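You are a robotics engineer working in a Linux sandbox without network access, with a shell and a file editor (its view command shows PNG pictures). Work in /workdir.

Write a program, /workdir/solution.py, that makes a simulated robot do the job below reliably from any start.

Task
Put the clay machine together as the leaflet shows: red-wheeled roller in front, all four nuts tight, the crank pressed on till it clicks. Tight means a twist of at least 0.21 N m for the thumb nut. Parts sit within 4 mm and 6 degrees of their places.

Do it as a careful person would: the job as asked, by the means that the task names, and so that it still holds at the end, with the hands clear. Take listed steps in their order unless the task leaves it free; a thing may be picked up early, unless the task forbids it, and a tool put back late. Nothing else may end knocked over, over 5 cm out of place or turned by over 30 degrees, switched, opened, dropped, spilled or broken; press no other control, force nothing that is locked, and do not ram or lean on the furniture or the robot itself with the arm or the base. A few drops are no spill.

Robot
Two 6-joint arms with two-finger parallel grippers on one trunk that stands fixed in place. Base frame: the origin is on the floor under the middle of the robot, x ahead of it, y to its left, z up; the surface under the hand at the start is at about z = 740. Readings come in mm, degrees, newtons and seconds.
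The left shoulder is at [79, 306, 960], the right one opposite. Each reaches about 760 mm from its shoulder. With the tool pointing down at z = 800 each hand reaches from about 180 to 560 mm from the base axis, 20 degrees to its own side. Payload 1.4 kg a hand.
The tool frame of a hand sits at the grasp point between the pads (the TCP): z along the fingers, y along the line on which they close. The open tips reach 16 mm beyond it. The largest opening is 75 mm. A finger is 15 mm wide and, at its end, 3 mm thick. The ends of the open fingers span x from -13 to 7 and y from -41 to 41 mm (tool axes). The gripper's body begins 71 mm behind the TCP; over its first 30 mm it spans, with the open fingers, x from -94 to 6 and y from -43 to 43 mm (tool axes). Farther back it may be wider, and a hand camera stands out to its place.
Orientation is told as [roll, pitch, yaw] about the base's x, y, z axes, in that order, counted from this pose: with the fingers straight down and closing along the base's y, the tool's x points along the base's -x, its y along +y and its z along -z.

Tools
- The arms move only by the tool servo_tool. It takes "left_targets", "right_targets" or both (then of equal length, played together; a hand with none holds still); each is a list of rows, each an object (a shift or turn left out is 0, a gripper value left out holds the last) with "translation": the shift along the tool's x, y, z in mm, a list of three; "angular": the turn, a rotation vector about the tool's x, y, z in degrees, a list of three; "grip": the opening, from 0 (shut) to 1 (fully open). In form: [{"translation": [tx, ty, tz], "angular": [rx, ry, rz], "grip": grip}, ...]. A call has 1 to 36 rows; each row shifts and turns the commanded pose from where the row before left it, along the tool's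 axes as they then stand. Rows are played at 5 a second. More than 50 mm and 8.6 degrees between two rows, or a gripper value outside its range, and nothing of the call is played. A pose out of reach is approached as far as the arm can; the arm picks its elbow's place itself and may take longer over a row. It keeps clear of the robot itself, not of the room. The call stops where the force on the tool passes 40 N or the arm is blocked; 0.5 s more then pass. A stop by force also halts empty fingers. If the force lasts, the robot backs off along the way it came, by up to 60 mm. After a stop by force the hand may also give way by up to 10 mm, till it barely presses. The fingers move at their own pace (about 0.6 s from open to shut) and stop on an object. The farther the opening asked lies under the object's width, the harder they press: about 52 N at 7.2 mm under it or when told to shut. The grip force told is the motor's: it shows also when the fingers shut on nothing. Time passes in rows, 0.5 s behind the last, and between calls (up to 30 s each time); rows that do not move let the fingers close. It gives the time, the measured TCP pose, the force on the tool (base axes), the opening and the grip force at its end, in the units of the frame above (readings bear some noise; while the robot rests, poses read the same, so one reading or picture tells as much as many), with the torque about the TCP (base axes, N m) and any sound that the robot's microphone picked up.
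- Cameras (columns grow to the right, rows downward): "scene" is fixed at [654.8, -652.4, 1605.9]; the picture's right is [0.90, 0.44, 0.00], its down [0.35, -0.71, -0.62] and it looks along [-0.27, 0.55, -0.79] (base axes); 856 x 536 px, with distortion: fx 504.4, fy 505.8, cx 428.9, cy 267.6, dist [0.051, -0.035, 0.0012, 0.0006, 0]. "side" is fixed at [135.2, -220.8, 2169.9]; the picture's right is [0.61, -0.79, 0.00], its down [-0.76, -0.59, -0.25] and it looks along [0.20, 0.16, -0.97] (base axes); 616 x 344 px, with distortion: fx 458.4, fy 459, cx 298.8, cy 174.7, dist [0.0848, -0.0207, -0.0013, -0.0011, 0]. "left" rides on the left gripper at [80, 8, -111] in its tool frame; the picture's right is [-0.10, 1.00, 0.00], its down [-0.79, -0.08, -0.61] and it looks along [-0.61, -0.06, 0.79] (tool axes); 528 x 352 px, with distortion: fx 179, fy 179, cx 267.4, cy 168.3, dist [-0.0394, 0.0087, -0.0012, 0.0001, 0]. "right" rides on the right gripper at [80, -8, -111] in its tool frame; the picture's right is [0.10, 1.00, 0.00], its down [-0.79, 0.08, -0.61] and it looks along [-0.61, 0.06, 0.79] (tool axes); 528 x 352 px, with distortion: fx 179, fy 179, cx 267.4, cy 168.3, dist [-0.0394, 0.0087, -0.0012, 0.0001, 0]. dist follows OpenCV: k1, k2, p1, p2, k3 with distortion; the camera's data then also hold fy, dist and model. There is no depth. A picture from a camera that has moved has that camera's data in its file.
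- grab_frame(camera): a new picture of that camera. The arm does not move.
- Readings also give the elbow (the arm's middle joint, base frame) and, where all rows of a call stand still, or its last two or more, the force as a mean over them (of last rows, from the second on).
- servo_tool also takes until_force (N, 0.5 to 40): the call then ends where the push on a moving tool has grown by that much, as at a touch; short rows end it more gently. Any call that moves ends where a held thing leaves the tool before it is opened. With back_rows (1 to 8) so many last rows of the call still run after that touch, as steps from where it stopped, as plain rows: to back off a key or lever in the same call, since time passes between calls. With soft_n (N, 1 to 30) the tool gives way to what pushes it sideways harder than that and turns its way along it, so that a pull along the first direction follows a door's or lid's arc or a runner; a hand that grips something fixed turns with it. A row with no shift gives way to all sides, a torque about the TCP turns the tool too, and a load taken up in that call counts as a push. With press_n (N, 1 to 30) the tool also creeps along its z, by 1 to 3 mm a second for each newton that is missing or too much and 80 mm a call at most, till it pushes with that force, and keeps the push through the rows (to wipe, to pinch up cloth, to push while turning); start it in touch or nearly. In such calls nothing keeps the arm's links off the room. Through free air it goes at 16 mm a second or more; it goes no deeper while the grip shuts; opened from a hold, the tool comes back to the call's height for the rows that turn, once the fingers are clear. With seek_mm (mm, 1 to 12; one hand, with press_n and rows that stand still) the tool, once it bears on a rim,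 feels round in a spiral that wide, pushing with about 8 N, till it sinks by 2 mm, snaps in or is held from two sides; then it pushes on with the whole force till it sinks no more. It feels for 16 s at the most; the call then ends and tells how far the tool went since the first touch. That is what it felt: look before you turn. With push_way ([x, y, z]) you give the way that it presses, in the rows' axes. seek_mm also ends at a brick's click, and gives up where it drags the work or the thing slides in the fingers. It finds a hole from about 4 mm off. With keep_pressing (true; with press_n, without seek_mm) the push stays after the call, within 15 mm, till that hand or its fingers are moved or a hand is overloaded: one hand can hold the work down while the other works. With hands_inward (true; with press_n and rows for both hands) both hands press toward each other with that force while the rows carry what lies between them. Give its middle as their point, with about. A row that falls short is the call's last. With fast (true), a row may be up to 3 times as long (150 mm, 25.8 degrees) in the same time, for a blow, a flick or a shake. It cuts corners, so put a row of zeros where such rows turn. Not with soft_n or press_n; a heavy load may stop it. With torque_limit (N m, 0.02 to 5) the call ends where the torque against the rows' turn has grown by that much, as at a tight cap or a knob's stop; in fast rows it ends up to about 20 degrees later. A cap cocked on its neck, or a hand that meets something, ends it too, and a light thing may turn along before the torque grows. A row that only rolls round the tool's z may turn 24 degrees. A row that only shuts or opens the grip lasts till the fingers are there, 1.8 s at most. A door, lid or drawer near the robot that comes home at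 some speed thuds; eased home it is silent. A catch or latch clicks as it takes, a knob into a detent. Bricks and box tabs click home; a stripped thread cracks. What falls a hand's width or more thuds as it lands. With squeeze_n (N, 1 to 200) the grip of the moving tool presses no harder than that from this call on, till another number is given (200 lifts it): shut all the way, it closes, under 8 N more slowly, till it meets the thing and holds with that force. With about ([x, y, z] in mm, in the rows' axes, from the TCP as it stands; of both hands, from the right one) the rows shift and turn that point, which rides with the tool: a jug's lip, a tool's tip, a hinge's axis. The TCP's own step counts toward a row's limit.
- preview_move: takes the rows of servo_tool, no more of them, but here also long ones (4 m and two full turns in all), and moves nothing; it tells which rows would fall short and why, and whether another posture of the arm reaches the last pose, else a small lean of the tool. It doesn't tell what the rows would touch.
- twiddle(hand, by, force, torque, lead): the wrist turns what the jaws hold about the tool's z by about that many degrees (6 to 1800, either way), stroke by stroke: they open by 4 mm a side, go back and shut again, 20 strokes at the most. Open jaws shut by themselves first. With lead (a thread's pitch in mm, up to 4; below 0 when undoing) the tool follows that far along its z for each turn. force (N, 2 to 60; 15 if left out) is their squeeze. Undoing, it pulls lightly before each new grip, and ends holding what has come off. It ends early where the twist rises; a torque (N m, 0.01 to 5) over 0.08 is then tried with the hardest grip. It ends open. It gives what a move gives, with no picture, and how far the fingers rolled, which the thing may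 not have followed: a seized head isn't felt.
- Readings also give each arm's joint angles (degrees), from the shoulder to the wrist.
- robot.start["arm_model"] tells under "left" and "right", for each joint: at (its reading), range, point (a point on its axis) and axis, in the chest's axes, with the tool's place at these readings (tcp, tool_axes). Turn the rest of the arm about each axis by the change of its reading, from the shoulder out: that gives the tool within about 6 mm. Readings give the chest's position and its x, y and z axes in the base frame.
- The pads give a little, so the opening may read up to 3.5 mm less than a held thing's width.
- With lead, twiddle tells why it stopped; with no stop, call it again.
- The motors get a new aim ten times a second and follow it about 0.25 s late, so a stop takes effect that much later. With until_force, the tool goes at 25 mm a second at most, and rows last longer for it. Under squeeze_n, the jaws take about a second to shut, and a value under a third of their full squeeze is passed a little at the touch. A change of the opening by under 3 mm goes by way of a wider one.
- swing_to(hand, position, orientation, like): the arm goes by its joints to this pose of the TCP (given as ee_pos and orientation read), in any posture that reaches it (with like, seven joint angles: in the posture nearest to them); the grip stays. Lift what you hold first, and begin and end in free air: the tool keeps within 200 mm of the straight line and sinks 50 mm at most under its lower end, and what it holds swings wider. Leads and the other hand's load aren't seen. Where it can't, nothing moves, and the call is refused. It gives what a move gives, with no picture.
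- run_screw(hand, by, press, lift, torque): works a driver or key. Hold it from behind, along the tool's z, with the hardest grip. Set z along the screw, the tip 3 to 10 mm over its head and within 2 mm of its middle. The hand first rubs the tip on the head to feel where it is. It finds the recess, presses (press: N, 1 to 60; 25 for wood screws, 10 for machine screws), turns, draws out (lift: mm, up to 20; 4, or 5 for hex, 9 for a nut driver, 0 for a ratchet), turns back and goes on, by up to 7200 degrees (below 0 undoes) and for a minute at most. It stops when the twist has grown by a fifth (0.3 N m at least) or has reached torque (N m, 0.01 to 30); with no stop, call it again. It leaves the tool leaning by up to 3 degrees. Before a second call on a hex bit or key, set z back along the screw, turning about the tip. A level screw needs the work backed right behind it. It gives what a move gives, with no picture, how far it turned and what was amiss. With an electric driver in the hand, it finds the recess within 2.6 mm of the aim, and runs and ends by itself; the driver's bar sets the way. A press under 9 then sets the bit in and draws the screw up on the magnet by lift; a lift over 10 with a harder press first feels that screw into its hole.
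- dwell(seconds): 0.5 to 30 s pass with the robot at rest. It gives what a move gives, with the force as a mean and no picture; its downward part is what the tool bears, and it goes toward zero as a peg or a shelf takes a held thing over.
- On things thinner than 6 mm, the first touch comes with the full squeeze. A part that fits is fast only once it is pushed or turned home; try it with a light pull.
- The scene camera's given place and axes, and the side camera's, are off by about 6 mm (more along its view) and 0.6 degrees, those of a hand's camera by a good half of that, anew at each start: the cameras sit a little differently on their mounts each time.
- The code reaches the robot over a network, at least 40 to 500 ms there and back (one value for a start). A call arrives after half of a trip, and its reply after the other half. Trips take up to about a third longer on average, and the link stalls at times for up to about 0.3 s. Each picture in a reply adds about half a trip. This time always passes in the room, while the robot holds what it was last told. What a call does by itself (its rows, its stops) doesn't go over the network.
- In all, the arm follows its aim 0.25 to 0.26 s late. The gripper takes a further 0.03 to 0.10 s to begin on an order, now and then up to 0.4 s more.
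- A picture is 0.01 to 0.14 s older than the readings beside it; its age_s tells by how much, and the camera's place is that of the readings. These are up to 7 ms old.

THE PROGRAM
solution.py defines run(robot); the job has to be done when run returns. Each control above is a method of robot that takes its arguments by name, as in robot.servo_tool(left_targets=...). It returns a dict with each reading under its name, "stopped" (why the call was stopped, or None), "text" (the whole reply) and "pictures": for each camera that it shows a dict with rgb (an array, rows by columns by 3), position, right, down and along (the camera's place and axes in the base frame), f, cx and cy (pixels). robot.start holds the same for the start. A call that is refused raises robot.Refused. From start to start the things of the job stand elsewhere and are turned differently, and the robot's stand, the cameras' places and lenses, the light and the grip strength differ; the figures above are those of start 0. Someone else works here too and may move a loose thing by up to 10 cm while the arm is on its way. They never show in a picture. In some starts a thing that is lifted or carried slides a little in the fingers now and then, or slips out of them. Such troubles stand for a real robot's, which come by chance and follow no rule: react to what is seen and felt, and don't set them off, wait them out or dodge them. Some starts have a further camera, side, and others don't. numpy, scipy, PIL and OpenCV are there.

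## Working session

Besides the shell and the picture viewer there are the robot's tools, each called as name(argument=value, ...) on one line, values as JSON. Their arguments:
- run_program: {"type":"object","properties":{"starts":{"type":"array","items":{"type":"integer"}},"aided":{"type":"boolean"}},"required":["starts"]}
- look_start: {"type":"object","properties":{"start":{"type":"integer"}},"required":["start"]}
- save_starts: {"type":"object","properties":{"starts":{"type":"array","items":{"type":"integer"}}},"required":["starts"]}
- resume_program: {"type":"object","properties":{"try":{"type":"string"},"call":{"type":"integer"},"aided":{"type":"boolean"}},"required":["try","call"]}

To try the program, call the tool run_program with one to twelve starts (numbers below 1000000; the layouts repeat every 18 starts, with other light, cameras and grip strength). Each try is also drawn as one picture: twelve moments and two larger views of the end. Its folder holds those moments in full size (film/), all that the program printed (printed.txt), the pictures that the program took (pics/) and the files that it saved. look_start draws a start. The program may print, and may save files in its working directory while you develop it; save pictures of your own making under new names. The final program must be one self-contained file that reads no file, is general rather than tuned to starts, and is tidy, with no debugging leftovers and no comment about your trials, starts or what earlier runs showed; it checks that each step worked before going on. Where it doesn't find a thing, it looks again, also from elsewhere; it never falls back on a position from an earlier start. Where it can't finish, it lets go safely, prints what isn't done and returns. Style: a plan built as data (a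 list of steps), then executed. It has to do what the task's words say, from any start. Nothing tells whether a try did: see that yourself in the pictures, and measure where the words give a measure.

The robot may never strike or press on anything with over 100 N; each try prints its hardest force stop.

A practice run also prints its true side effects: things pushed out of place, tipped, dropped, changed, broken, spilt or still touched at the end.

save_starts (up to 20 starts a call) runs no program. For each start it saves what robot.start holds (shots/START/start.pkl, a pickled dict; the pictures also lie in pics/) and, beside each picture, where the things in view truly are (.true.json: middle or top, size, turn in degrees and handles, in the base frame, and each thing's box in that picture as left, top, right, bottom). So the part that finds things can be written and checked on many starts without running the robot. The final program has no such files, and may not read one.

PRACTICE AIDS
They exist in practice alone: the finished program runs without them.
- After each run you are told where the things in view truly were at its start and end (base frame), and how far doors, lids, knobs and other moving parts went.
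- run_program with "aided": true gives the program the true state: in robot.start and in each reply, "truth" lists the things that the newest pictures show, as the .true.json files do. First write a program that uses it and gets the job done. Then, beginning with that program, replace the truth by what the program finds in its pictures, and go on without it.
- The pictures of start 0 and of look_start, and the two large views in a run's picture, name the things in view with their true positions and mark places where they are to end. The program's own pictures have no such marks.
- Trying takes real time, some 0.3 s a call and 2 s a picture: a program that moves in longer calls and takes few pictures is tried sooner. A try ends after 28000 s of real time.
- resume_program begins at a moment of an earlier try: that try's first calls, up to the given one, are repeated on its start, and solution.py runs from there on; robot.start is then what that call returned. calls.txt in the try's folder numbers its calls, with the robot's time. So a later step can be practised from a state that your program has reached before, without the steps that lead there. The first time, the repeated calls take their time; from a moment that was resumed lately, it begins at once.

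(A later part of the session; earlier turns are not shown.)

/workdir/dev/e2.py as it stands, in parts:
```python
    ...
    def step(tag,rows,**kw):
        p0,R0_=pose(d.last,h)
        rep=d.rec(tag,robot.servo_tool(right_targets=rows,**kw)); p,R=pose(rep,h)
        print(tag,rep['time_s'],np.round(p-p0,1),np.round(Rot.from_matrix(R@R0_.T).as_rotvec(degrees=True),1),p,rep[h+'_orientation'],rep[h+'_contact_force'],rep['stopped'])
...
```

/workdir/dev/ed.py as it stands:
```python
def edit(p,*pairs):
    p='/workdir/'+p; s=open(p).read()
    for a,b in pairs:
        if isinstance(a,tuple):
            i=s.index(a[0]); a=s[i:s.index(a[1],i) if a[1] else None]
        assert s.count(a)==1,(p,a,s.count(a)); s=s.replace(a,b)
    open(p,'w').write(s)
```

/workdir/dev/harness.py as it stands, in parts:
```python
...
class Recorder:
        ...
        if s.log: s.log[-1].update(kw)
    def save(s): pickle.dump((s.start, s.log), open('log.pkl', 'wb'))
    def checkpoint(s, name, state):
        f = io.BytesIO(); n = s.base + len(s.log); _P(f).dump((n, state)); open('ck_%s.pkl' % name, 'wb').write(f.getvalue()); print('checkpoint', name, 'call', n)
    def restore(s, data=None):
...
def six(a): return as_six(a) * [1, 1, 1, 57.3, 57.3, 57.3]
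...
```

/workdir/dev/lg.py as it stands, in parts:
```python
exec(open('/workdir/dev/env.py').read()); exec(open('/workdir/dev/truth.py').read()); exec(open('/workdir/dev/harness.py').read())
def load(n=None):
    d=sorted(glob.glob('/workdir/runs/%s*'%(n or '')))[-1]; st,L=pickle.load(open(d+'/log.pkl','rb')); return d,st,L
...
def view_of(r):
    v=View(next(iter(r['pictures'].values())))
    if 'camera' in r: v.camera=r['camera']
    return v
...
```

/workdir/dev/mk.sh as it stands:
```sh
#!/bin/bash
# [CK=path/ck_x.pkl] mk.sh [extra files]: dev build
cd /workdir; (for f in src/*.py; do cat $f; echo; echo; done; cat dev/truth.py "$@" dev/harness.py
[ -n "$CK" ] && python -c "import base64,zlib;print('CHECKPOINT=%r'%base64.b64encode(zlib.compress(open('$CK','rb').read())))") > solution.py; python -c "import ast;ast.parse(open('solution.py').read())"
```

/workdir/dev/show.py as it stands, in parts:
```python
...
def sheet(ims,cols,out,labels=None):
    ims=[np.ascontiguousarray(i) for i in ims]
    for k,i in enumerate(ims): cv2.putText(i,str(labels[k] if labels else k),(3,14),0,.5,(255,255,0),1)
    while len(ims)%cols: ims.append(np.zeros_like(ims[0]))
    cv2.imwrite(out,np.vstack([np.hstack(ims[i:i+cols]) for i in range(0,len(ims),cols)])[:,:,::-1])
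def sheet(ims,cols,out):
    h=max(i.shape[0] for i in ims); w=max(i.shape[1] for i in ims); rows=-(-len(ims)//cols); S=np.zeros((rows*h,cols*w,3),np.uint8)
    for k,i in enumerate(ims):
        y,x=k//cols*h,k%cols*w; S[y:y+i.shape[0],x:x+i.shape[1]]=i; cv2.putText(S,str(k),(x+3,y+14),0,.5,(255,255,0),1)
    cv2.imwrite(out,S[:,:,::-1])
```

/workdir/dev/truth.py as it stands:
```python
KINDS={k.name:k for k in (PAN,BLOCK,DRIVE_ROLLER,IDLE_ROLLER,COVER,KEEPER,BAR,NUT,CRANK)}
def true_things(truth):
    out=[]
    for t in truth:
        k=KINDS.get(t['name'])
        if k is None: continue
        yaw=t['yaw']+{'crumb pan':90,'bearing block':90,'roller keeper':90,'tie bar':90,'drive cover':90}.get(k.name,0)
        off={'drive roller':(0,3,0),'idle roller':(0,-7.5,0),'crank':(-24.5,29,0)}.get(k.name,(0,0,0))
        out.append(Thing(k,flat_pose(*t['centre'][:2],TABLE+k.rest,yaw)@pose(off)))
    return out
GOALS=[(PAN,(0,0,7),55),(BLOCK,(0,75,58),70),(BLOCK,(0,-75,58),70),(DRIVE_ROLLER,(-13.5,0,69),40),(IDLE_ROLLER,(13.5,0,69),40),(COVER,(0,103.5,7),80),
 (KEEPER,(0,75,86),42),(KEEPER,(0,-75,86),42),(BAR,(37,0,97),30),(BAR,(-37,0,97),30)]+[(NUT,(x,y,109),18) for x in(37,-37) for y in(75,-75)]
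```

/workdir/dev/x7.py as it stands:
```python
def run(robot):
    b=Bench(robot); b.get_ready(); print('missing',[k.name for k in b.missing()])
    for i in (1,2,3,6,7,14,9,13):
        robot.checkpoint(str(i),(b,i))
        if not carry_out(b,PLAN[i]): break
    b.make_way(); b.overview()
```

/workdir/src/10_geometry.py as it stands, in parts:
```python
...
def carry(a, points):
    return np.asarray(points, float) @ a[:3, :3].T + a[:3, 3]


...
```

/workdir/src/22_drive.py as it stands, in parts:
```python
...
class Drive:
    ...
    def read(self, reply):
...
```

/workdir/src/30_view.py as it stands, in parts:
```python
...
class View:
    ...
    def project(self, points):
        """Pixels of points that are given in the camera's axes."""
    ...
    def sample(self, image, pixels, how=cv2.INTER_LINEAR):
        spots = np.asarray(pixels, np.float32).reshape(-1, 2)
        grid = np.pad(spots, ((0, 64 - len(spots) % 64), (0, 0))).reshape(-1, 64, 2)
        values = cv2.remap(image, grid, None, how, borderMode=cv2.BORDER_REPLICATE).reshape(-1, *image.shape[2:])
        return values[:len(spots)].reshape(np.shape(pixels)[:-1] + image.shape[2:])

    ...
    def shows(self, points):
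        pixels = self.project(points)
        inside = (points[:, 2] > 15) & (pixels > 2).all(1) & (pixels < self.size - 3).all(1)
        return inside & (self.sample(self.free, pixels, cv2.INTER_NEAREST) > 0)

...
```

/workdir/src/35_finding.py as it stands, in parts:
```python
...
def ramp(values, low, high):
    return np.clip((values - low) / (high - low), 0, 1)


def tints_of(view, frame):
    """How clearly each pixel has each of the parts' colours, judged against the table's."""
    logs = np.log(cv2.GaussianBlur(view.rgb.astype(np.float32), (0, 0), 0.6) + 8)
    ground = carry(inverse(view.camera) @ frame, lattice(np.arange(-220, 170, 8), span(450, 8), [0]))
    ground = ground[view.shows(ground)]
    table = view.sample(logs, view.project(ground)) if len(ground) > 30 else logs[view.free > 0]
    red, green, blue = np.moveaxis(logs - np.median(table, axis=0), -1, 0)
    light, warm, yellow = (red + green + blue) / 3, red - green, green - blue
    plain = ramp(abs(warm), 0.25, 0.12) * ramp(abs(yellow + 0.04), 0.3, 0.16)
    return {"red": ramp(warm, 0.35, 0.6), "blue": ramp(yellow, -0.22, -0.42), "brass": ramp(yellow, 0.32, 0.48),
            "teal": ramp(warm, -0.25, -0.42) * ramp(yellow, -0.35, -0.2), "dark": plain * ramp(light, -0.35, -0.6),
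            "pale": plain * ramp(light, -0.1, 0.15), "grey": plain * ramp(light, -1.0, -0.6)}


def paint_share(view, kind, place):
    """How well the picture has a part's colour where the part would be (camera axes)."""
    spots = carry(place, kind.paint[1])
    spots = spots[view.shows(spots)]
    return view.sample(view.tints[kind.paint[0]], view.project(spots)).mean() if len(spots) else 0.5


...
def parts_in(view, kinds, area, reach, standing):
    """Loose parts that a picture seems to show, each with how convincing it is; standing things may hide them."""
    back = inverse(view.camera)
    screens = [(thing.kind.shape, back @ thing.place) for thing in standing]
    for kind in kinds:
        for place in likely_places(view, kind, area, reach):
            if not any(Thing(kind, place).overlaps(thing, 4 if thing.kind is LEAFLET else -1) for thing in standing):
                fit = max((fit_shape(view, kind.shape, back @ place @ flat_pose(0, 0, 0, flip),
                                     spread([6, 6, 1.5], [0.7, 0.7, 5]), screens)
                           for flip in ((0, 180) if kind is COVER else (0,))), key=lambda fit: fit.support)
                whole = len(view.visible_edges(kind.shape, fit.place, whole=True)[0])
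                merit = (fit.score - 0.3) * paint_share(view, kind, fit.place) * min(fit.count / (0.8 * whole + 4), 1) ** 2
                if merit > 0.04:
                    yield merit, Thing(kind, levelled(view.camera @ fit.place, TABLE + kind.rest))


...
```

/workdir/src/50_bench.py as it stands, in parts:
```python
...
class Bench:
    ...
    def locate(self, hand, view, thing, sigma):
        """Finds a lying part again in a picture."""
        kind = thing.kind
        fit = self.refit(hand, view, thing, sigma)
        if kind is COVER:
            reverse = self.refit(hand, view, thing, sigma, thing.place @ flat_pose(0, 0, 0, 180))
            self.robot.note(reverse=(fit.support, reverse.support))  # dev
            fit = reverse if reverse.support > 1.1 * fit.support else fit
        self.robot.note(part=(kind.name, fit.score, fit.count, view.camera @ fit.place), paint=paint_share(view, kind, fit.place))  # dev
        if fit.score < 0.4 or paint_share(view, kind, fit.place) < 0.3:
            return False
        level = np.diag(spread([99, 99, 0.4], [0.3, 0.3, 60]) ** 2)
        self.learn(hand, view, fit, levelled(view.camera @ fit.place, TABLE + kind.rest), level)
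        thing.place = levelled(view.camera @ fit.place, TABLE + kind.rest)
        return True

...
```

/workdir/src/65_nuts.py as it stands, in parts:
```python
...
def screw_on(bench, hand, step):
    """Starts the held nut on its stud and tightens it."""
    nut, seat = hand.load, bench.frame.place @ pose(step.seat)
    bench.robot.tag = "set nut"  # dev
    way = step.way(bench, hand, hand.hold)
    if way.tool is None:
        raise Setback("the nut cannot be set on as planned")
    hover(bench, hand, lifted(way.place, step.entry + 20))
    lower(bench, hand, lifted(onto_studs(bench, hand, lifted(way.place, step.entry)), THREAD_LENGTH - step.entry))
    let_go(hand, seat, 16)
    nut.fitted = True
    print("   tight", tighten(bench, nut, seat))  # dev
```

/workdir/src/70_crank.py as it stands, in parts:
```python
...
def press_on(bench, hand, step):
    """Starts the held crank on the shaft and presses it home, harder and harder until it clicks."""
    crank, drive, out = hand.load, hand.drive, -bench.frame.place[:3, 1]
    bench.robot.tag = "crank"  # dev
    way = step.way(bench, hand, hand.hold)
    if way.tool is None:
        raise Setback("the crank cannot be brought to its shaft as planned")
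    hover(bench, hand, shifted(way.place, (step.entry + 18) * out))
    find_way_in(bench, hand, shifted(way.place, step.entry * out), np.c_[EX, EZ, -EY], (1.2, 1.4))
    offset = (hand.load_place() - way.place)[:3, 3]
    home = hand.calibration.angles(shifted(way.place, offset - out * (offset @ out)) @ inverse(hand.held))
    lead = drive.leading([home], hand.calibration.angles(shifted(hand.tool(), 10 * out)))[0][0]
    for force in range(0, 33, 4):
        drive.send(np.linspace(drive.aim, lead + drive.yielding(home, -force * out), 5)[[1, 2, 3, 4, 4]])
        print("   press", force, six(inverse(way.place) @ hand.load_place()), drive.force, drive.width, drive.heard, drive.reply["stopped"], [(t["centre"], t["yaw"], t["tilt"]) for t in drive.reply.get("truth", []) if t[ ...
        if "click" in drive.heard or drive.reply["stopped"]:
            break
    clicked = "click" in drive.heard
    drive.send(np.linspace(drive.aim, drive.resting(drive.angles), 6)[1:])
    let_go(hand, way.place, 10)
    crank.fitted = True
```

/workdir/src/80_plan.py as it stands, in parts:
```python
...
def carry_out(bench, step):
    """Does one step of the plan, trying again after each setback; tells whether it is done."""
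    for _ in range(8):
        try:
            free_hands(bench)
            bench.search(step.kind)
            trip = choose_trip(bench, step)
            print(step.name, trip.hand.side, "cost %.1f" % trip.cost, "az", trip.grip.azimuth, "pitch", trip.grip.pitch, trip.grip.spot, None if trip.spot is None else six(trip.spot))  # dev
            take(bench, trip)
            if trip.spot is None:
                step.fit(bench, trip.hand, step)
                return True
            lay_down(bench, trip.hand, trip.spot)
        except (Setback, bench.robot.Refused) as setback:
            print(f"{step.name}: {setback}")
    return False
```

View /workdir/v/a.png

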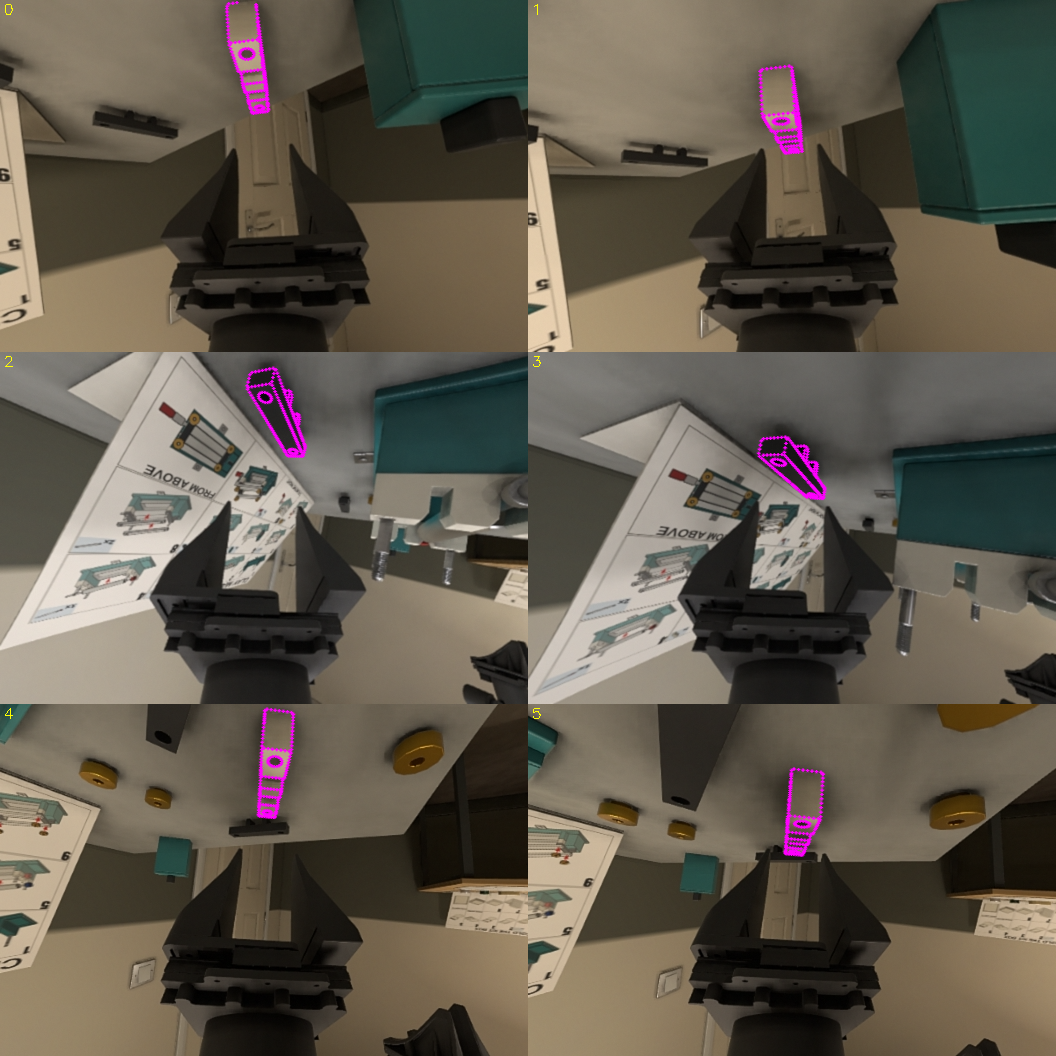

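```bash
cd /workdir && cat > dev/q2.py <<'E'
exec(open('/workdir/dev/lg.py').read())
d,st,L=load('025_start0')
ims=[]
for r in L:
    if 'stock' in r and r['n']>100:
        print(r['n'],r['call'],r['args'].get('camera'),[(a,six(b)[[0,1,5]],round(c,2)) for a,b,c in r['stock']])
for i in (121,123,126,166):
    r=next(x for x in L if x['n']==i)
    if r['call']!='grab_frame': continue
    v=view_of(r); ims.append(cv2.resize(v.rgb,(528,352)))
sheet(ims,2,'v/a.png')
E
python dev/q2.py; python - <<'E'
import json
for s in (0,16):
    t=json.load(open('/workdir/shots/%d/pics/000_scene.true.json'%s)) if 0 else None
E
ls shots/0 shots/0/pics
```

```text
113 grab_frame right [('roller keeper', array([656.54,  94.23,  85.99]), np.float64(1.12))]
117 grab_frame side [('roller keeper', array([656.54,  94.23,  85.99]), np.float64(1.12)), ('roller keeper', array([ 671.67, -194.84,   83.04]), np.float64(0.7))]
121 grab_frame right [('roller keeper', array([656.54,  94.23,  85.99]), np.float64(1.12))]
124 grab_frame side [('roller keeper', array([656.54,  94.23,  85.99]), np.float64(1.12)), ('roller keeper', array([ 298.25, -513.37,  131.68]), np.float64(0.26))]
126 grab_frame right [('roller keeper', array([656.54,  94.23,  85.99]), np.float64(1.12))]
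129 grab_frame side [('roller keeper', array([656.54,  94.23,  85.99]), np.float64(1.12)), ('roller keeper', array([ 316.37, -551.48,  131.11]), np.float64(0.18))]
131 grab_frame right [('roller keeper', array([656.54,  94.23,  85.99]), np.float64(1.12))]
134 grab_frame side [('roller keeper', array([656.54,  94.23,  85.99]), np.float64(1.12)), ('roller keeper', array([ 326.18, -623.  ,  132.68]), np.float64(0.23))]
136 grab_frame right [('roller keeper', array([656.54,  94.23,  85.99]), np.float64(1.12))]
139 grab_frame side [('roller keeper', array([656.54,  94.23,  85.99]), np.float64(1.12)), ('roller keeper', array([ 333.76, -632.18,  133.04]), np.float64(0.22))]
141 grab_frame right [('roller keeper', array([656.54,  94.23,  85.99]), np.float64(1.12))]
144 grab_frame side [('roller keeper', array([656.54,  94.23,  85.99]), np.float64(1.12)), ('roller keeper', array([ 310.63, -542.58,  131.86]), np.float64(0.2))]
146 grab_frame right [('roller keeper', array([656.54,  94.23,  85.99]), np.float64(1.12))]
149 grab_frame side [('roller keeper', array([656.54,  94.23,  85.99]), np.float64(1.12))]
151 grab_frame left [('roller keeper', array([656.54,  94.23,  85.99]), np.float64(1.12))]
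153 grab_frame left [('roller keeper', array([656.54,  94.23,  85.99]), np.float64(1.12))]
156 grab_frame right [('roller keeper', array([656.54,  94.23,  85.99]), np.float64(1.12))]
158 grab_frame right [('roller keeper', array([656.54,  94.23,  85.99]), np.float64(1.12))]
161 grab_frame left [('roller keeper', array([656.54,  94.23,  85.99]), np.float64(1.12))]
163 grab_frame left [('roller keeper', array([656.54,  94.23,  85.99]), np.float64(1.12))]
166 grab_frame right [('roller keeper', array([656.54,  94.23,  85.99]), np.float64(1.12))]
168 grab_frame right [('roller keeper', array([656.54,  94.23,  85.99]), np.float64(1.12)), ('roller keeper', array([330.79, 336.86,   0.82]), np.float64(0.26))]
171 grab_frame left [('roller keeper', array([656.54,  94.23,  85.99]), np.float64(1.12))]
shots/0:
pics
start.pkl

shots/0/pics:
000_left.json
000_left.png
000_left.true.json
000_right.json
000_right.png
000_right.true.json
000_scene.json
000_scene.png
000_scene.true.json
000_side.json
000_side.png
000_side.true.json
```

View /workdir/runs/025_start0/film.png

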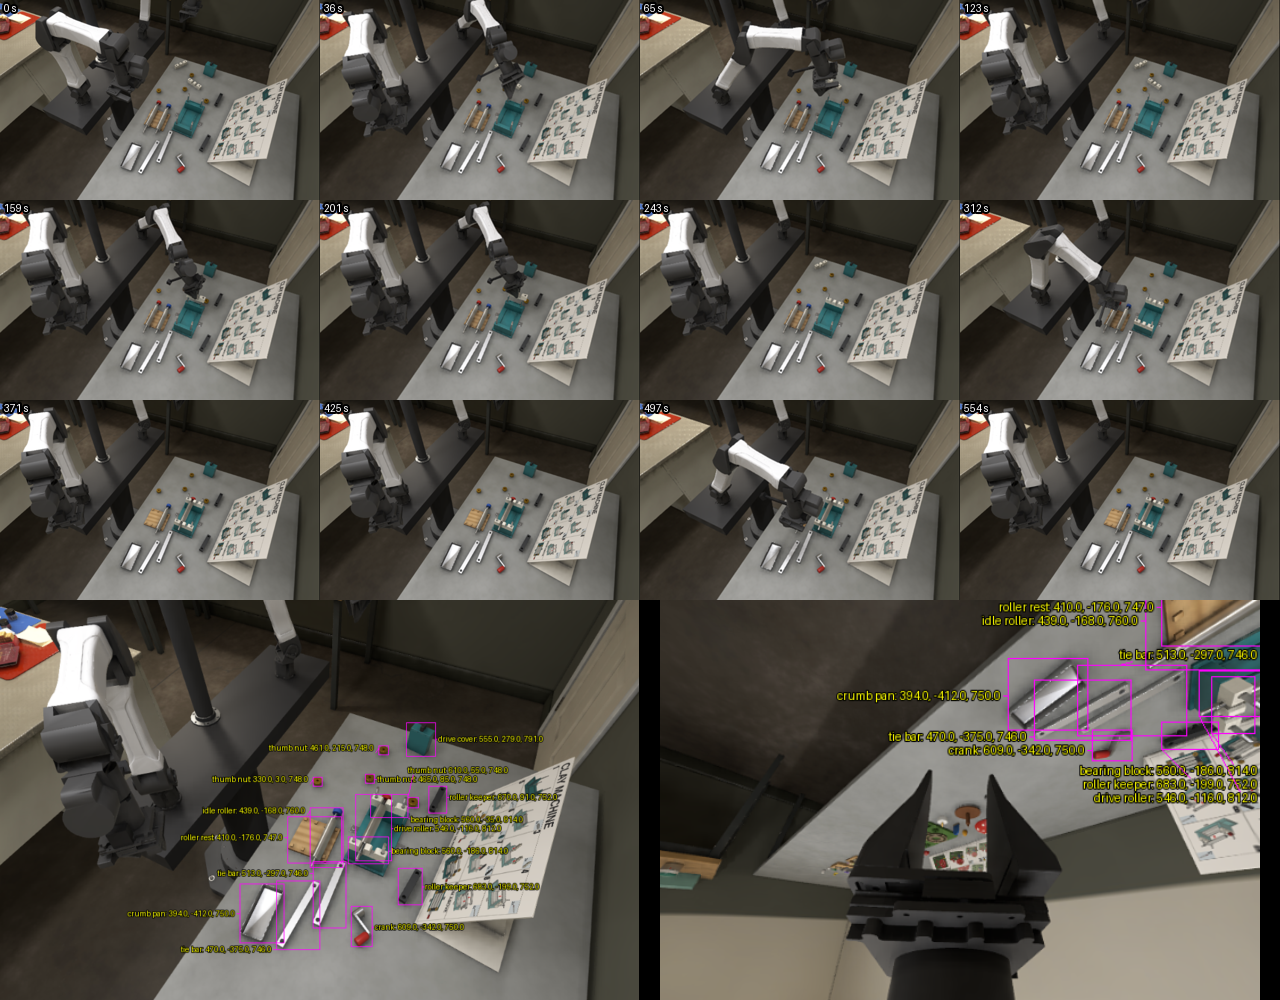

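```bash
cd /workdir && cat > /tmp/e.py <<'E'
exec(open('/workdir/dev/ed.py').read())
edit('src/35_finding.py',
('''            "pale": plain * ramp(light, -0.1, 0.15), "grey": plain * ramp(light, -1.0, -0.6)}''',
'''            "pale": plain * ramp(light, -0.1, 0.15), "grey": plain * ramp(light, -1.0, -0.6),
            "table": plain * ramp(abs(light), 0.6, 0.35)}'''),
('''def paint_share(view, kind, place):
    """How well the picture has a part's colour where the part would be (camera axes)."""
    spots = carry(place, kind.paint[1])
    spots = spots[view.shows(spots)]
    return view.sample(view.tints[kind.paint[0]], view.project(spots)).mean() if len(spots) else 0.5
''','''def paint_share(view, place, colour, spots):
    """How well the picture has a colour at the spots of a part that lies at a place (camera axes)."""
    spots = carry(place, spots)
    spots = spots[view.shows(spots)]
    return view.sample(view.tints[colour], view.project(spots)).mean() if len(spots) else 0.5


def surround(kind):
    """Spots on the table all around a part."""
    angles, low, high = np.arange(24) * np.pi / 12, kind.shape.low, kind.shape.high
    ring = (low + high)[:2] / 2 + np.c_[np.cos(angles), np.sin(angles)] * ((high - low)[:2] / 2 + 22)
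    return np.c_[ring, np.full(len(ring), -kind.rest)]
'''),
('''                merit = (fit.score - 0.3) * paint_share(view, kind, fit.place) * min(fit.count / (0.8 * whole + 4), 1) ** 2
''','''                merit = (fit.score - 0.3) * min(fit.count / (0.8 * whole + 4), 1) ** 2
                merit *= paint_share(view, fit.place, *kind.paint)
                if kind.paint[0] not in ("red", "blue"):
                    merit *= ramp(paint_share(view, fit.place, "table", surround(kind)), 0.3, 0.55)
'''))
edit('src/50_bench.py',
('paint=paint_share(view, kind, fit.place))','paint=paint_share(view, fit.place, *kind.paint))'),
('if fit.score < 0.4 or paint_share(view, kind, fit.place) < 0.3:','if fit.score + 0.15 * paint_share(view, fit.place, *kind.paint) < 0.47:'))
edit('src/80_plan.py',
('print(step.name, trip.hand.side,','bench.robot.say(step.name, trip.hand.side,'))
edit('src/65_nuts.py',('print("   tight",','bench.robot.say("   tight",'))
edit('src/70_crank.py',('print("   press",','bench.robot.say("   press",'))
edit('dev/harness.py',("; print('checkpoint', name, 'call', n)","; s.say('checkpoint', name, 'call', n)"),
("    def save(s):","    def say(s, *a):\n        with open('said.txt', 'a') as f: print('[%d]' % (s.base + len(s.log)), *a, file=f)\n    def save(s):"))
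E
python /tmp/e.py && cat dev/d2.py dev/sv.py
```

```text
exec(open('/workdir/dev/sv.py').read())
for d in sorted(glob.glob('runs/%s'%sys.argv[1])):
    b,V,T=survey_data(d); true=true_things(T); F=b.frame.place; t0=time.time()
    leaf=leaflet_in(V[:4],F); t1=time.time(); standing=[b.frame,Thing(LEAFLET,leaf)]; S=[]; per=[]
    for v in V:
        v.tints=tints_of(v,F); s=list(parts_in(v,PARTS,F@pose((-20,0,0)),(280,520),standing)); S+=s; per.append(s)
    t2=time.time(); found=agree_on(S,{k:k.count for k in PARTS})
    off=np.median([min((f.place[:3,3]-t.place[:3,3] for t in true if t.kind is f.kind),key=np.linalg.norm) for f in found],0)
    for t in true: t.place=pose(off)@t.place
    print(d,'t %.1f %.1f'%(t1-t0,t2-t1),'leaf',six(leaf)[[0,1,5]]-[*off[:2],0],[(t['centre'][:2],t['yaw']+90) for t in T if t['name']=='leaflet'],'per view',[sum(any(alike(t,x) for _,x in s) for t in true) for s in per])
    line=[]
    for t in true:
        m=[f for f in found if alike(t,f)]
        line.append('%s %s'%(t.kind.name.split()[-1],'%.2f/%.0f'%(m[0].merit,m[0].distance(t.place)) if m else 'MISSED'))
    print('  ',*line,sep=', ')
    print('   WRONG',[(f.kind.name,six(f.place)[[0,1,5]],round(f.merit,2)) for f in found if not any(alike(t,f) for t in true)],'rivals',[(x.kind.name,round(x.merit,2),round(min(x.distance(t.place) for t in true))) for m,x in sorted(S,key=lambda s:-getattr(s[1],'merit',0)) if hasattr(x,'merit') and not any(alike(t,x) for t in true)][:6])
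exec(open('/workdir/dev/lg.py').read())
class Rb: start=None; Refused=None
def survey_data(d):
    st,L=pickle.load(open(d+'/log.pkl','rb')); r=Recorder(Rb); b,raw=r.restore(open(d+'/ck_views.pkl','rb').read()); views=[]
    for rgb,f,c,lens,cam,free in raw:
        v=View(dict(rgb=rgb,f=f[0],fy=f[1],cx=c[0],cy=c[1],dist=lens,right=cam[:3,0],down=cam[:3,1],along=cam[:3,2],position=cam[:3,3])); v.free=free; views.append(v)
    T={}
    for r in [st]+L:
        for t in r.get('truth',[]): T[t['name'],tuple(t['centre'])]=t
    return b,views,list(T.values())
```

```bash
cd /workdir && python dev/d2.py '024_start[015]*' 2>&1 | cut -c1-420; dev/mk.sh dev/x7.py
```

```text
runs/024_start0 t 7.5 43.6 leaf [847.62 -78.91  -4.26] [([832.0, -80.0], -5.0)] per view [14, 13, 14, 13, 4, 3, 3, 0, 6, 8, 6, 6, 0, 4]
  , pan 0.58/2, block 0.96/1, keeper 0.93/1, bar 1.03/1, block 0.78/0, keeper 1.14/2, bar 0.96/1, roller 0.51/0, roller 0.55/3, cover 0.55/1, crank 0.73/3, nut 0.96/1, nut 0.76/1, nut 0.82/1, nut 0.89/1
   WRONG [] rivals [('tie bar', np.float64(0.42), 23), ('tie bar', np.float64(0.39), 30), ('crumb pan', np.float64(0.32), 41), ('bearing block', np.float64(0.31), 40), ('bearing block', np.float64(0.3), 43), ('bearing block', np.float64(0.27), 30)]
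runs/024_start13 t 5.7 34.6 leaf [815.58  62.25  -0.33] [([811.0, 69.0], -3.0)] per view [9, 13, 9, 14, 4, 6, 4, 4, 8, 7, 6, 5, 0, 6]
  , pan 0.77/2, block 0.80/5, keeper 1.07/2, bar 0.89/1, block 0.71/1, keeper 1.12/1, bar 0.23/2, roller 0.63/2, roller 0.54/2, cover 0.72/4, crank 0.52/3, nut 0.80/2, nut 0.73/2, nut 0.62/2, nut 0.90/2
   WRONG [] rivals [('tie bar', np.float64(0.48), 21), ('tie bar', np.float64(0.44), 28), ('crumb pan', np.float64(0.38), 34), ('tie bar', np.float64(0.31), 33), ('roller keeper', np.float64(0.27), 24), ('roller keeper', np.float64(0.24), 44)]
runs/024_start15 t 3.9 36.6 leaf [816.67 119.28  -0.03] [([814.0, 120.0], 0.0)] per view [10, 12, 12, 14, 7, 4, 4, 1, 6, 6, 6, 5, 0, 7]
  , pan 0.54/4, block 0.72/4, keeper 1.12/1, bar 1.08/2, block 1.01/2, keeper 0.99/2, bar 1.12/2, roller 0.64/3, roller 0.68/3, cover 0.95/5, crank 0.85/1, nut 0.78/3, nut 0.75/1, nut 1.09/1, nut 0.97/1
   WRONG [] rivals [('tie bar', np.float64(0.59), 22), ('crank', np.float64(0.34), 18), ('crumb pan', np.float64(0.32), 35), ('bearing block', np.float64(0.29), 32), ('bearing block', np.float64(0.29), 62), ('bearing block', np.float64(0.28), 39)]
runs/024_start5 t 4.4 41.6 leaf [811.56  -0.06  -0.83] [([791.0, -3.0], -1.0)] per view [0, 13, 0, 13, 1, 0, 0, 1, 0, 0, 1, 0, 0, 1]
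  , pan 0.73/1, block 0.63/3, keeper MISSED, bar 1.08/2, block 0.49/2, keeper MISSED, bar MISSED, roller 0.57/1, roller 0.55/0, cover 0.61/3, crank 0.72/5, nut 0.59/2, nut MISSED, nut 0.57/2, nut 0.66/2
   WRONG [('roller keeper', array([447.19, 144.5 ,  27.55]), np.float64(0.69)), ('thumb nut', array([585.44, 222.2 ,  -0.08]), np.float64(0.57)), ('roller keeper', array([510.4 , 333.84,  -4.19]), np.float64(0.5)), ('tie bar', array([ 560.47, -237.88,  166.82]), np.float64(0.49))] rivals [('roller keeper', np.float64(0.69), 22), ('thumb nut', np.float64(0.57), 24), ('thumb nut', np.float64(0.55), 23), ('thumb nut', n
```

run_program(starts=[16,0,13,5,3,9], aided=true)

```text
start 16: the program ran to its end; ended at 842 s after 283 calls; force stops 0; side effects: none; picture: runs/026_start16/film.png
truly, at the start (base frame, mm): crumb pan middle [295.0, -232.0, 750.0], turned -85.0 degrees; bearing block middle [508.0, 368.0, 754.0], turned 144.0 degrees; roller keeper middle [622.0, 191.0, 752.0], turned -20.0 degrees; tie bar middle [412.0, -242.0, 746.0], turned 106.0 degrees; bearing block middle [421.0, 257.0, 754.0], turned -111.0 degrees; roller keeper middle [688.0, 333.0, 752.0], turned -1.0 degrees; tie bar middle [500.0, -272.0, 746.0], turned 81.0 degrees; drive roller middle [296.0, -41.0, 760.0], turned -13.0 degrees; idle roller middle [357.0, -44.0, 760.0], turned -13.0 degrees; drive cover middle [393.0, 382.0, 791.0], turned 53.0 degrees; crank middle [578.0, -194.0, 750.0], turned -8.0 degrees; thumb nut middle [387.0, 187.0, 748.0], turned -62.0 degrees; thumb nut middle [357.0, 115.0, 748.0], turned 4.0 degrees; thumb nut middle [504.0, 228.0, 748.0], turned 23.0 degrees; thumb nut middle [559.0, 152.0, 748.0], turned -59.0 degrees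; roller rest middle [327.0, -44.0, 747.0], turned -103.0 degrees
truly, at the end (base frame, mm): crumb pan middle [295.0, -232.0, 750.0], turned -85.0 degrees; bearing block middle [510.0, -86.0, 814.0], turned 90.0 degrees; roller keeper middle [510.0, 66.0, 828.0], turned -90.0 degrees; tie bar middle [473.0, -10.0, 846.0], turned -90.0 degrees; bearing block middle [510.0, 66.0, 814.0], turned -90.0 degrees; roller keeper middle [510.0, -86.0, 828.0], turned -90.0 degrees; tie bar middle [500.0, -272.0, 746.0], turned 81.0 degrees; drive roller middle [496.0, -13.0, 812.0], turned 0.0 degrees; idle roller middle [357.0, -44.0, 760.0], turned -13.0 degrees; drive cover middle [393.0, 382.0, 791.0], turned 53.0 degrees; crank middle [524.0, -130.0, 750.0], turned -1.0 degrees; thumb nut middle [387.0, 187.0, 748.0], turned -62.0 degrees; thumb nut middle [473.0, -85.0, 860.0], turned -143.0 degrees; thumb nut middle [504.0, 228.0, 748.0], turned 23.0 degrees; thumb nut middle [559.0, 152.0, 748.0], turned -59.0 degrees; stepping stone middle [550.0, -585.0, 747.0], turned -90.0 degrees
missing []

start 0: the program ran to its end; ended at 1127 s after 355 calls; force stops 0; side effects: none; picture: runs/026_start0/film.png
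truly, at the start (base frame, mm): crumb pan middle [394.0, -412.0, 750.0], turned -83.0 degrees; bearing block middle [362.0, 270.0, 754.0], turned -31.0 degrees; roller keeper middle [683.0, -199.0, 752.0], turned 172.0 degrees; tie bar middle [470.0, -375.0, 746.0], turned -92.0 degrees; bearing block middle [504.0, 146.0, 754.0], turned 70.0 degrees; roller keeper middle [670.0, 91.0, 752.0], turned 176.0 degrees; tie bar middle [513.0, -297.0, 746.0], turned 94.0 degrees; drive roller middle [380.0, -182.0, 760.0], turned 4.0 degrees; idle roller middle [440.0, -168.0, 760.0], turned 4.0 degrees; drive cover middle [555.0, 279.0, 791.0], turned 79.0 degrees; crank middle [609.0, -342.0, 750.0], turned -29.0 degrees; thumb nut middle [461.0, 215.0, 748.0], turned -126.0 degrees; thumb nut middle [330.0, 3.0, 748.0], turned -159.0 degrees; thumb nut middle [465.0, 85.0, 748.0], turned -23.0 degrees; thumb nut middle [610.0, 55.0, 748.0], turned -77.0 degrees; roller rest middle [411.0, -176.0, 747.0], turned -86.0 degrees
truly, at the end (base frame, mm): crumb pan middle [394.0, -412.0, 750.0], turned -83.0 degrees; bearing block middle [561.0, -185.0, 814.0], turned -90.0 degrees; roller keeper middle [561.0, -35.0, 828.0], turned 90.0 degrees; tie bar middle [523.0, -110.0, 846.0], turned -90.0 degrees; bearing block middle [561.0, -35.0, 814.0], turned 90.0 degrees; roller keeper middle [560.0, -185.0, 828.0], turned 90.0 degrees; tie bar middle [513.0, -297.0, 746.0], turned 94.0 degrees; drive roller middle [547.0, -113.0, 812.0], turned 0.0 degrees; idle roller middle [439.0, -168.0, 760.0], turned 4.0 degrees; drive cover middle [555.0, 279.0, 791.0], turned 79.0 degrees; crank middle [577.0, -250.0, 750.0], turned 3.0 degrees; thumb nut middle [461.0, 215.0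, 748.0], turned -126.0 degrees; thumb nut middle [523.0, -185.0, 860.0], turned 54.0 degrees; thumb nut middle [459.0, 90.0, 748.0], turned -66.0 degrees; thumb nut middle [610.0, 55.0, 748.0], turned -77.0 degrees; roller rest middle [410.0, -176.0, 747.0], turned -86.0 degrees
missing []
right roller keeper: the roller keeper is not where it was
crank: the right arm was stopped (stopped in row 9 (right hand): the held thing left the tool; the commanded pose is now the measured one)
front right nut: the thumb nut does not go in
front right nut: the right arm was stopped (stopped in row 15 (right hand): the held thing left the tool; the commanded pose is now the measured one)

start 13: the program ran to its end; ended at 971 s after 319 calls; force stops 0; side effects: none; picture: runs/026_start13/film.png
truly, at the start (base frame, mm): crumb pan middle [362.0, -458.0, 750.0], turned -33.0 degrees; bearing block middle [646.0, 185.0, 754.0], turned -28.0 degrees; roller keeper middle [616.0, -45.0, 752.0], turned 4.0 degrees; tie bar middle [540.0, -405.0, 746.0], turned 176.0 degrees; bearing block middle [388.0, 208.0, 754.0], turned -13.0 degrees; roller keeper middle [546.0, 143.0, 752.0], turned -58.0 degrees; tie bar middle [457.0, -213.0, 746.0], turned -19.0 degrees; drive roller middle [310.0, -69.0, 760.0], turned 13.0 degrees; idle roller middle [366.0, -45.0, 760.0], turned 13.0 degrees; drive cover middle [638.0, 290.0, 791.0], turned 22.0 degrees; crank middle [557.0, -328.0, 750.0], turned -33.0 degrees; thumb nut middle [288.0, 229.0, 748.0], turned 100.0 degrees; thumb nut middle [389.0, 92.0, 748.0], turned -89.0 degrees; thumb nut middle [492.0, 320.0, 748.0], turned -121.0 degrees; thumb nut middle [638.0, 102.0, 748.0], turned -70.0 degrees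; roller rest middle [339.0, -58.0, 747.0], turned -77.0 degrees
truly, at the end (base frame, mm): crumb pan middle [362.0, -458.0, 750.0], turned -33.0 degrees; bearing block middle [510.0, -135.0, 814.0], turned -90.0 degrees; roller keeper middle [510.0, -134.0, 828.0], turned -90.0 degrees; tie bar middle [472.0, -60.0, 846.0], turned -90.0 degrees; bearing block middle [510.0, 16.0, 814.0], turned -90.0 degrees; roller keeper middle [510.0, 16.0, 828.0], turned -90.0 degrees; tie bar middle [457.0, -213.0, 746.0], turned -19.0 degrees; drive roller middle [496.0, -63.0, 812.0], turned 0.0 degrees; idle roller middle [366.0, -45.0, 760.0], turned 13.0 degrees; drive cover middle [638.0, 290.0, 791.0], turned 22.0 degrees; crank middle [529.0, -185.0, 750.0], turned 1.0 degrees; thumb nut middle [288.0, 229.0, 748.0], turned 100.0 degrees; thumb nut middle [473.0, -135.0, 860.0], turned 142.0 degrees; thumb nut middle [492.0, 320.0, 748.0], turned -121.0 degrees; thumb nut middle [638.0, 102.0, 748.0], turned -70.0 degrees
missing []
front tie bar: the tie bar does not go in

start 5: the program ran to its end; ended at 1045 s after 330 calls; force stops 0; side effects: none; picture: runs/026_start5/film.png
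truly, at the start (base frame, mm): crumb pan middle [386.0, -314.0, 750.0], turned -149.0 degrees; bearing block middle [521.0, 402.0, 754.0], turned 66.0 degrees; roller keeper middle [432.0, 139.0, 752.0], turned 118.0 degrees; tie bar middle [488.0, -282.0, 746.0], turned -87.0 degrees; bearing block middle [454.0, 257.0, 754.0], turned 80.0 degrees; roller keeper middle [494.0, 328.0, 752.0], turned -95.0 degrees; tie bar middle [545.0, -243.0, 746.0], turned 77.0 degrees; drive roller middle [371.0, -39.0, 760.0], turned 13.0 degrees; idle roller middle [427.0, -15.0, 760.0], turned 13.0 degrees; drive cover middle [737.0, 368.0, 791.0], turned 52.0 degrees; crank middle [637.0, -300.0, 750.0], turned 28.0 degrees; thumb nut middle [320.0, 243.0, 748.0], turned -82.0 degrees; thumb nut middle [334.0, 154.0, 748.0], turned 129.0 degrees; thumb nut middle [570.0, 219.0, 748.0], turned 109.0 degrees; thumb nut middle [584.0, 167.0, 748.0], turned -164.0 degrees; roller rest middle [400.0, -28.0, 747.0], turned -76.0 degrees
truly, at the end (base frame, mm): crumb pan middle [386.0, -314.0, 750.0], turned -149.0 degrees; bearing block middle [560.0, -86.0, 814.0], turned 90.0 degrees; roller keeper middle [560.0, 64.0, 828.0], turned 90.0 degrees; tie bar middle [488.0, -282.0, 746.0], turned -87.0 degrees; bearing block middle [560.0, 64.0, 814.0], turned 90.0 degrees; roller keeper middle [560.0, -84.0, 828.0], turned 90.0 degrees; tie bar middle [524.0, -9.0, 846.0], turned 90.0 degrees; drive roller middle [546.0, -14.0, 812.0], turned 0.0 degrees; idle roller middle [427.0, -15.0, 760.0], turned 13.0 degrees; drive cover middle [737.0, 368.0, 791.0], turned 52.0 degrees; crank middle [581.0, -147.0, 750.0], turned 25.0 degrees; thumb nut middle [320.0, 243.0,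 748.0], turned -82.0 degrees; thumb nut middle [523.0, -85.0, 860.0], turned 4.0 degrees; thumb nut middle [570.0, 219.0, 748.0], turned 109.0 degrees; thumb nut middle [584.0, 167.0, 748.0], turned -164.0 degrees; stepping stone middle [600.0, -585.0, 747.0], turned -90.0 degrees
missing []
right bearing block: the bearing block is not where it was

start 3: the program ran to its end; ended at 713 s after 239 calls; force stops 0; side effects: none; picture: runs/026_start3/film.png
truly, at the start (base frame, mm): crumb pan middle [441.0, 188.0, 750.0], turned 147.0 degrees; bearing block middle [32.0, 551.0, 754.0], turned 68.0 degrees; roller keeper middle [239.0, 696.0, 752.0], turned -180.0 degrees; tie bar middle [553.0, 406.0, 746.0], turned 94.0 degrees; bearing block middle [378.0, 633.0, 754.0], turned -160.0 degrees; roller keeper middle [169.0, 644.0, 752.0], turned -151.0 degrees; tie bar middle [586.0, 206.0, 746.0], turned 140.0 degrees; drive roller middle [259.0, 313.0, 760.0], turned 47.0 degrees; idle roller middle [293.0, 363.0, 760.0], turned 47.0 degrees; drive cover middle [132.0, 475.0, 791.0], turned -28.0 degrees; crank middle [648.0, 288.0, 750.0], turned 30.0 degrees; thumb nut middle [120.0, 562.0, 748.0], turned -6.0 degrees; thumb nut middle [182.0, 436.0, 748.0], turned -48.0 degrees; thumb nut middle [120.0, 734.0, 748.0], turned 99.0 degrees; thumb nut middle [282.0, 592.0, 748.0], turned -17.0 degrees; roller rest middle [277.0, 338.0, 747.0], turned -43.0 degrees
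truly, at the end (base frame, mm): crumb pan middle [441.0, 188.0, 750.0], turned 147.0 degrees; bearing block middle [456.0, 407.0, 814.0], turned -45.0 degrees; roller keeper middle [351.0, 513.0, 828.0], turned 135.0 degrees; tie bar middle [553.0, 406.0, 746.0], turned 94.0 degrees; bearing block middle [350.0, 513.0, 814.0], turned 135.0 degrees; roller keeper middle [456.0, 407.0, 828.0], turned 135.0 degrees; tie bar middle [377.0, 434.0, 846.0], turned 135.0 degrees; drive roller middle [397.0, 447.0, 812.0], turned 45.0 degrees; idle roller middle [293.0, 363.0, 760.0], turned 47.0 degrees; drive cover middle [132.0, 475.0, 791.0], turned -28.0 degrees; crank middle [493.0, 380.0, 750.0], turned 88.0 degrees; thumb nut middle [120.0, 562.0, 748.0], turned -6.0 degrees; thumb nut middle [182.0, 436.0, 748.0], turned -48.0 degrees; thumb nut middle [120.0, 734.0, 748.0], turned 99.0 degrees; thumb nut middle [430.0, 380.0, 860.0], turned -53.0 degrees; roller rest middle [277.0, 338.0, 747.0], turned -43.0 degrees
missing ['drive cover']

start 9: the program ran to its end; ended at 506 s after 171 calls; force stops 0; side effects: none; picture: runs/026_start9/film.png
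truly, at the start (base frame, mm): crumb pan middle [364.0, -396.0, 750.0], turned 93.0 degrees; bearing block middle [445.0, 43.0, 754.0], turned -96.0 degrees; roller keeper middle [675.0, -115.0, 752.0], turned 140.0 degrees; tie bar middle [560.0, -300.0, 746.0], turned 176.0 degrees; bearing block middle [539.0, 269.0, 754.0], turned 99.0 degrees; roller keeper middle [610.0, -2.0, 752.0], turned -97.0 degrees; tie bar middle [495.0, -474.0, 746.0], turned 98.0 degrees; drive roller middle [349.0, -174.0, 760.0], turned -10.0 degrees; idle roller middle [410.0, -174.0, 760.0], turned -10.0 degrees; drive cover middle [652.0, 137.0, 791.0], turned 12.0 degrees; crank middle [634.0, -466.0, 750.0], turned 26.0 degrees; thumb nut middle [402.0, 169.0, 748.0], turned -62.0 degrees; thumb nut middle [476.0, -64.0, 748.0], turned -100.0 degrees; thumb nut middle [474.0, 204.0, 748.0], turned -55.0 degrees; thumb nut middle [590.0, 68.0, 748.0], turned -116.0 degrees; roller rest middle [380.0, -176.0, 747.0], turned -100.0 degrees
truly, at the end (base frame, mm): crumb pan middle [364.0, -396.0, 750.0], turned 93.0 degrees; bearing block middle [561.0, -85.0, 814.0], turned -90.0 degrees; roller keeper middle [675.0, -115.0, 752.0], turned 140.0 degrees; tie bar middle [560.0, -300.0, 746.0], turned 176.0 degrees; bearing block middle [560.0, -236.0, 814.0], turned 90.0 degrees; roller keeper middle [561.0, -84.0, 828.0], turned -90.0 degrees; tie bar middle [495.0, -474.0, 746.0], turned 98.0 degrees; drive roller middle [547.0, -165.0, 812.0], turned 0.0 degrees; idle roller middle [410.0, -174.0, 760.0], turned -10.0 degrees; drive cover middle [652.0, 137.0, 791.0], turned 12.0 degrees; crank middle [634.0, -466.0, 750.0], turned 26.0 degrees; thumb nut middle [402.0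, 169.0, 748.0], turned -62.0 degrees; thumb nut middle [476.0, -64.0, 748.0], turned -100.0 degrees; thumb nut middle [467.0, 187.0, 748.0], turned -63.0 degrees; thumb nut middle [590.0, 68.0, 748.0], turned -116.0 degrees; roller rest middle [380.0, -176.0, 747.0], turned -100.0 degrees
missing []
right bearing block: the bearing block is not where it was
right roller keeper: no hand can bring the roller keeper to its place
right roller keeper: no hand can bring the roller keeper to its place
right roller keeper: no hand can bring the roller keeper to its place
right roller keeper: no hand can bring the roller keeper to its place
right roller keeper: no hand can bring the roller keeper to its place
right roller keeper: no hand can bring the roller keeper to its place
right roller keeper: no hand can bring the roller keeper to its place
right roller keeper: no hand can bring the roller keeper to its place
```

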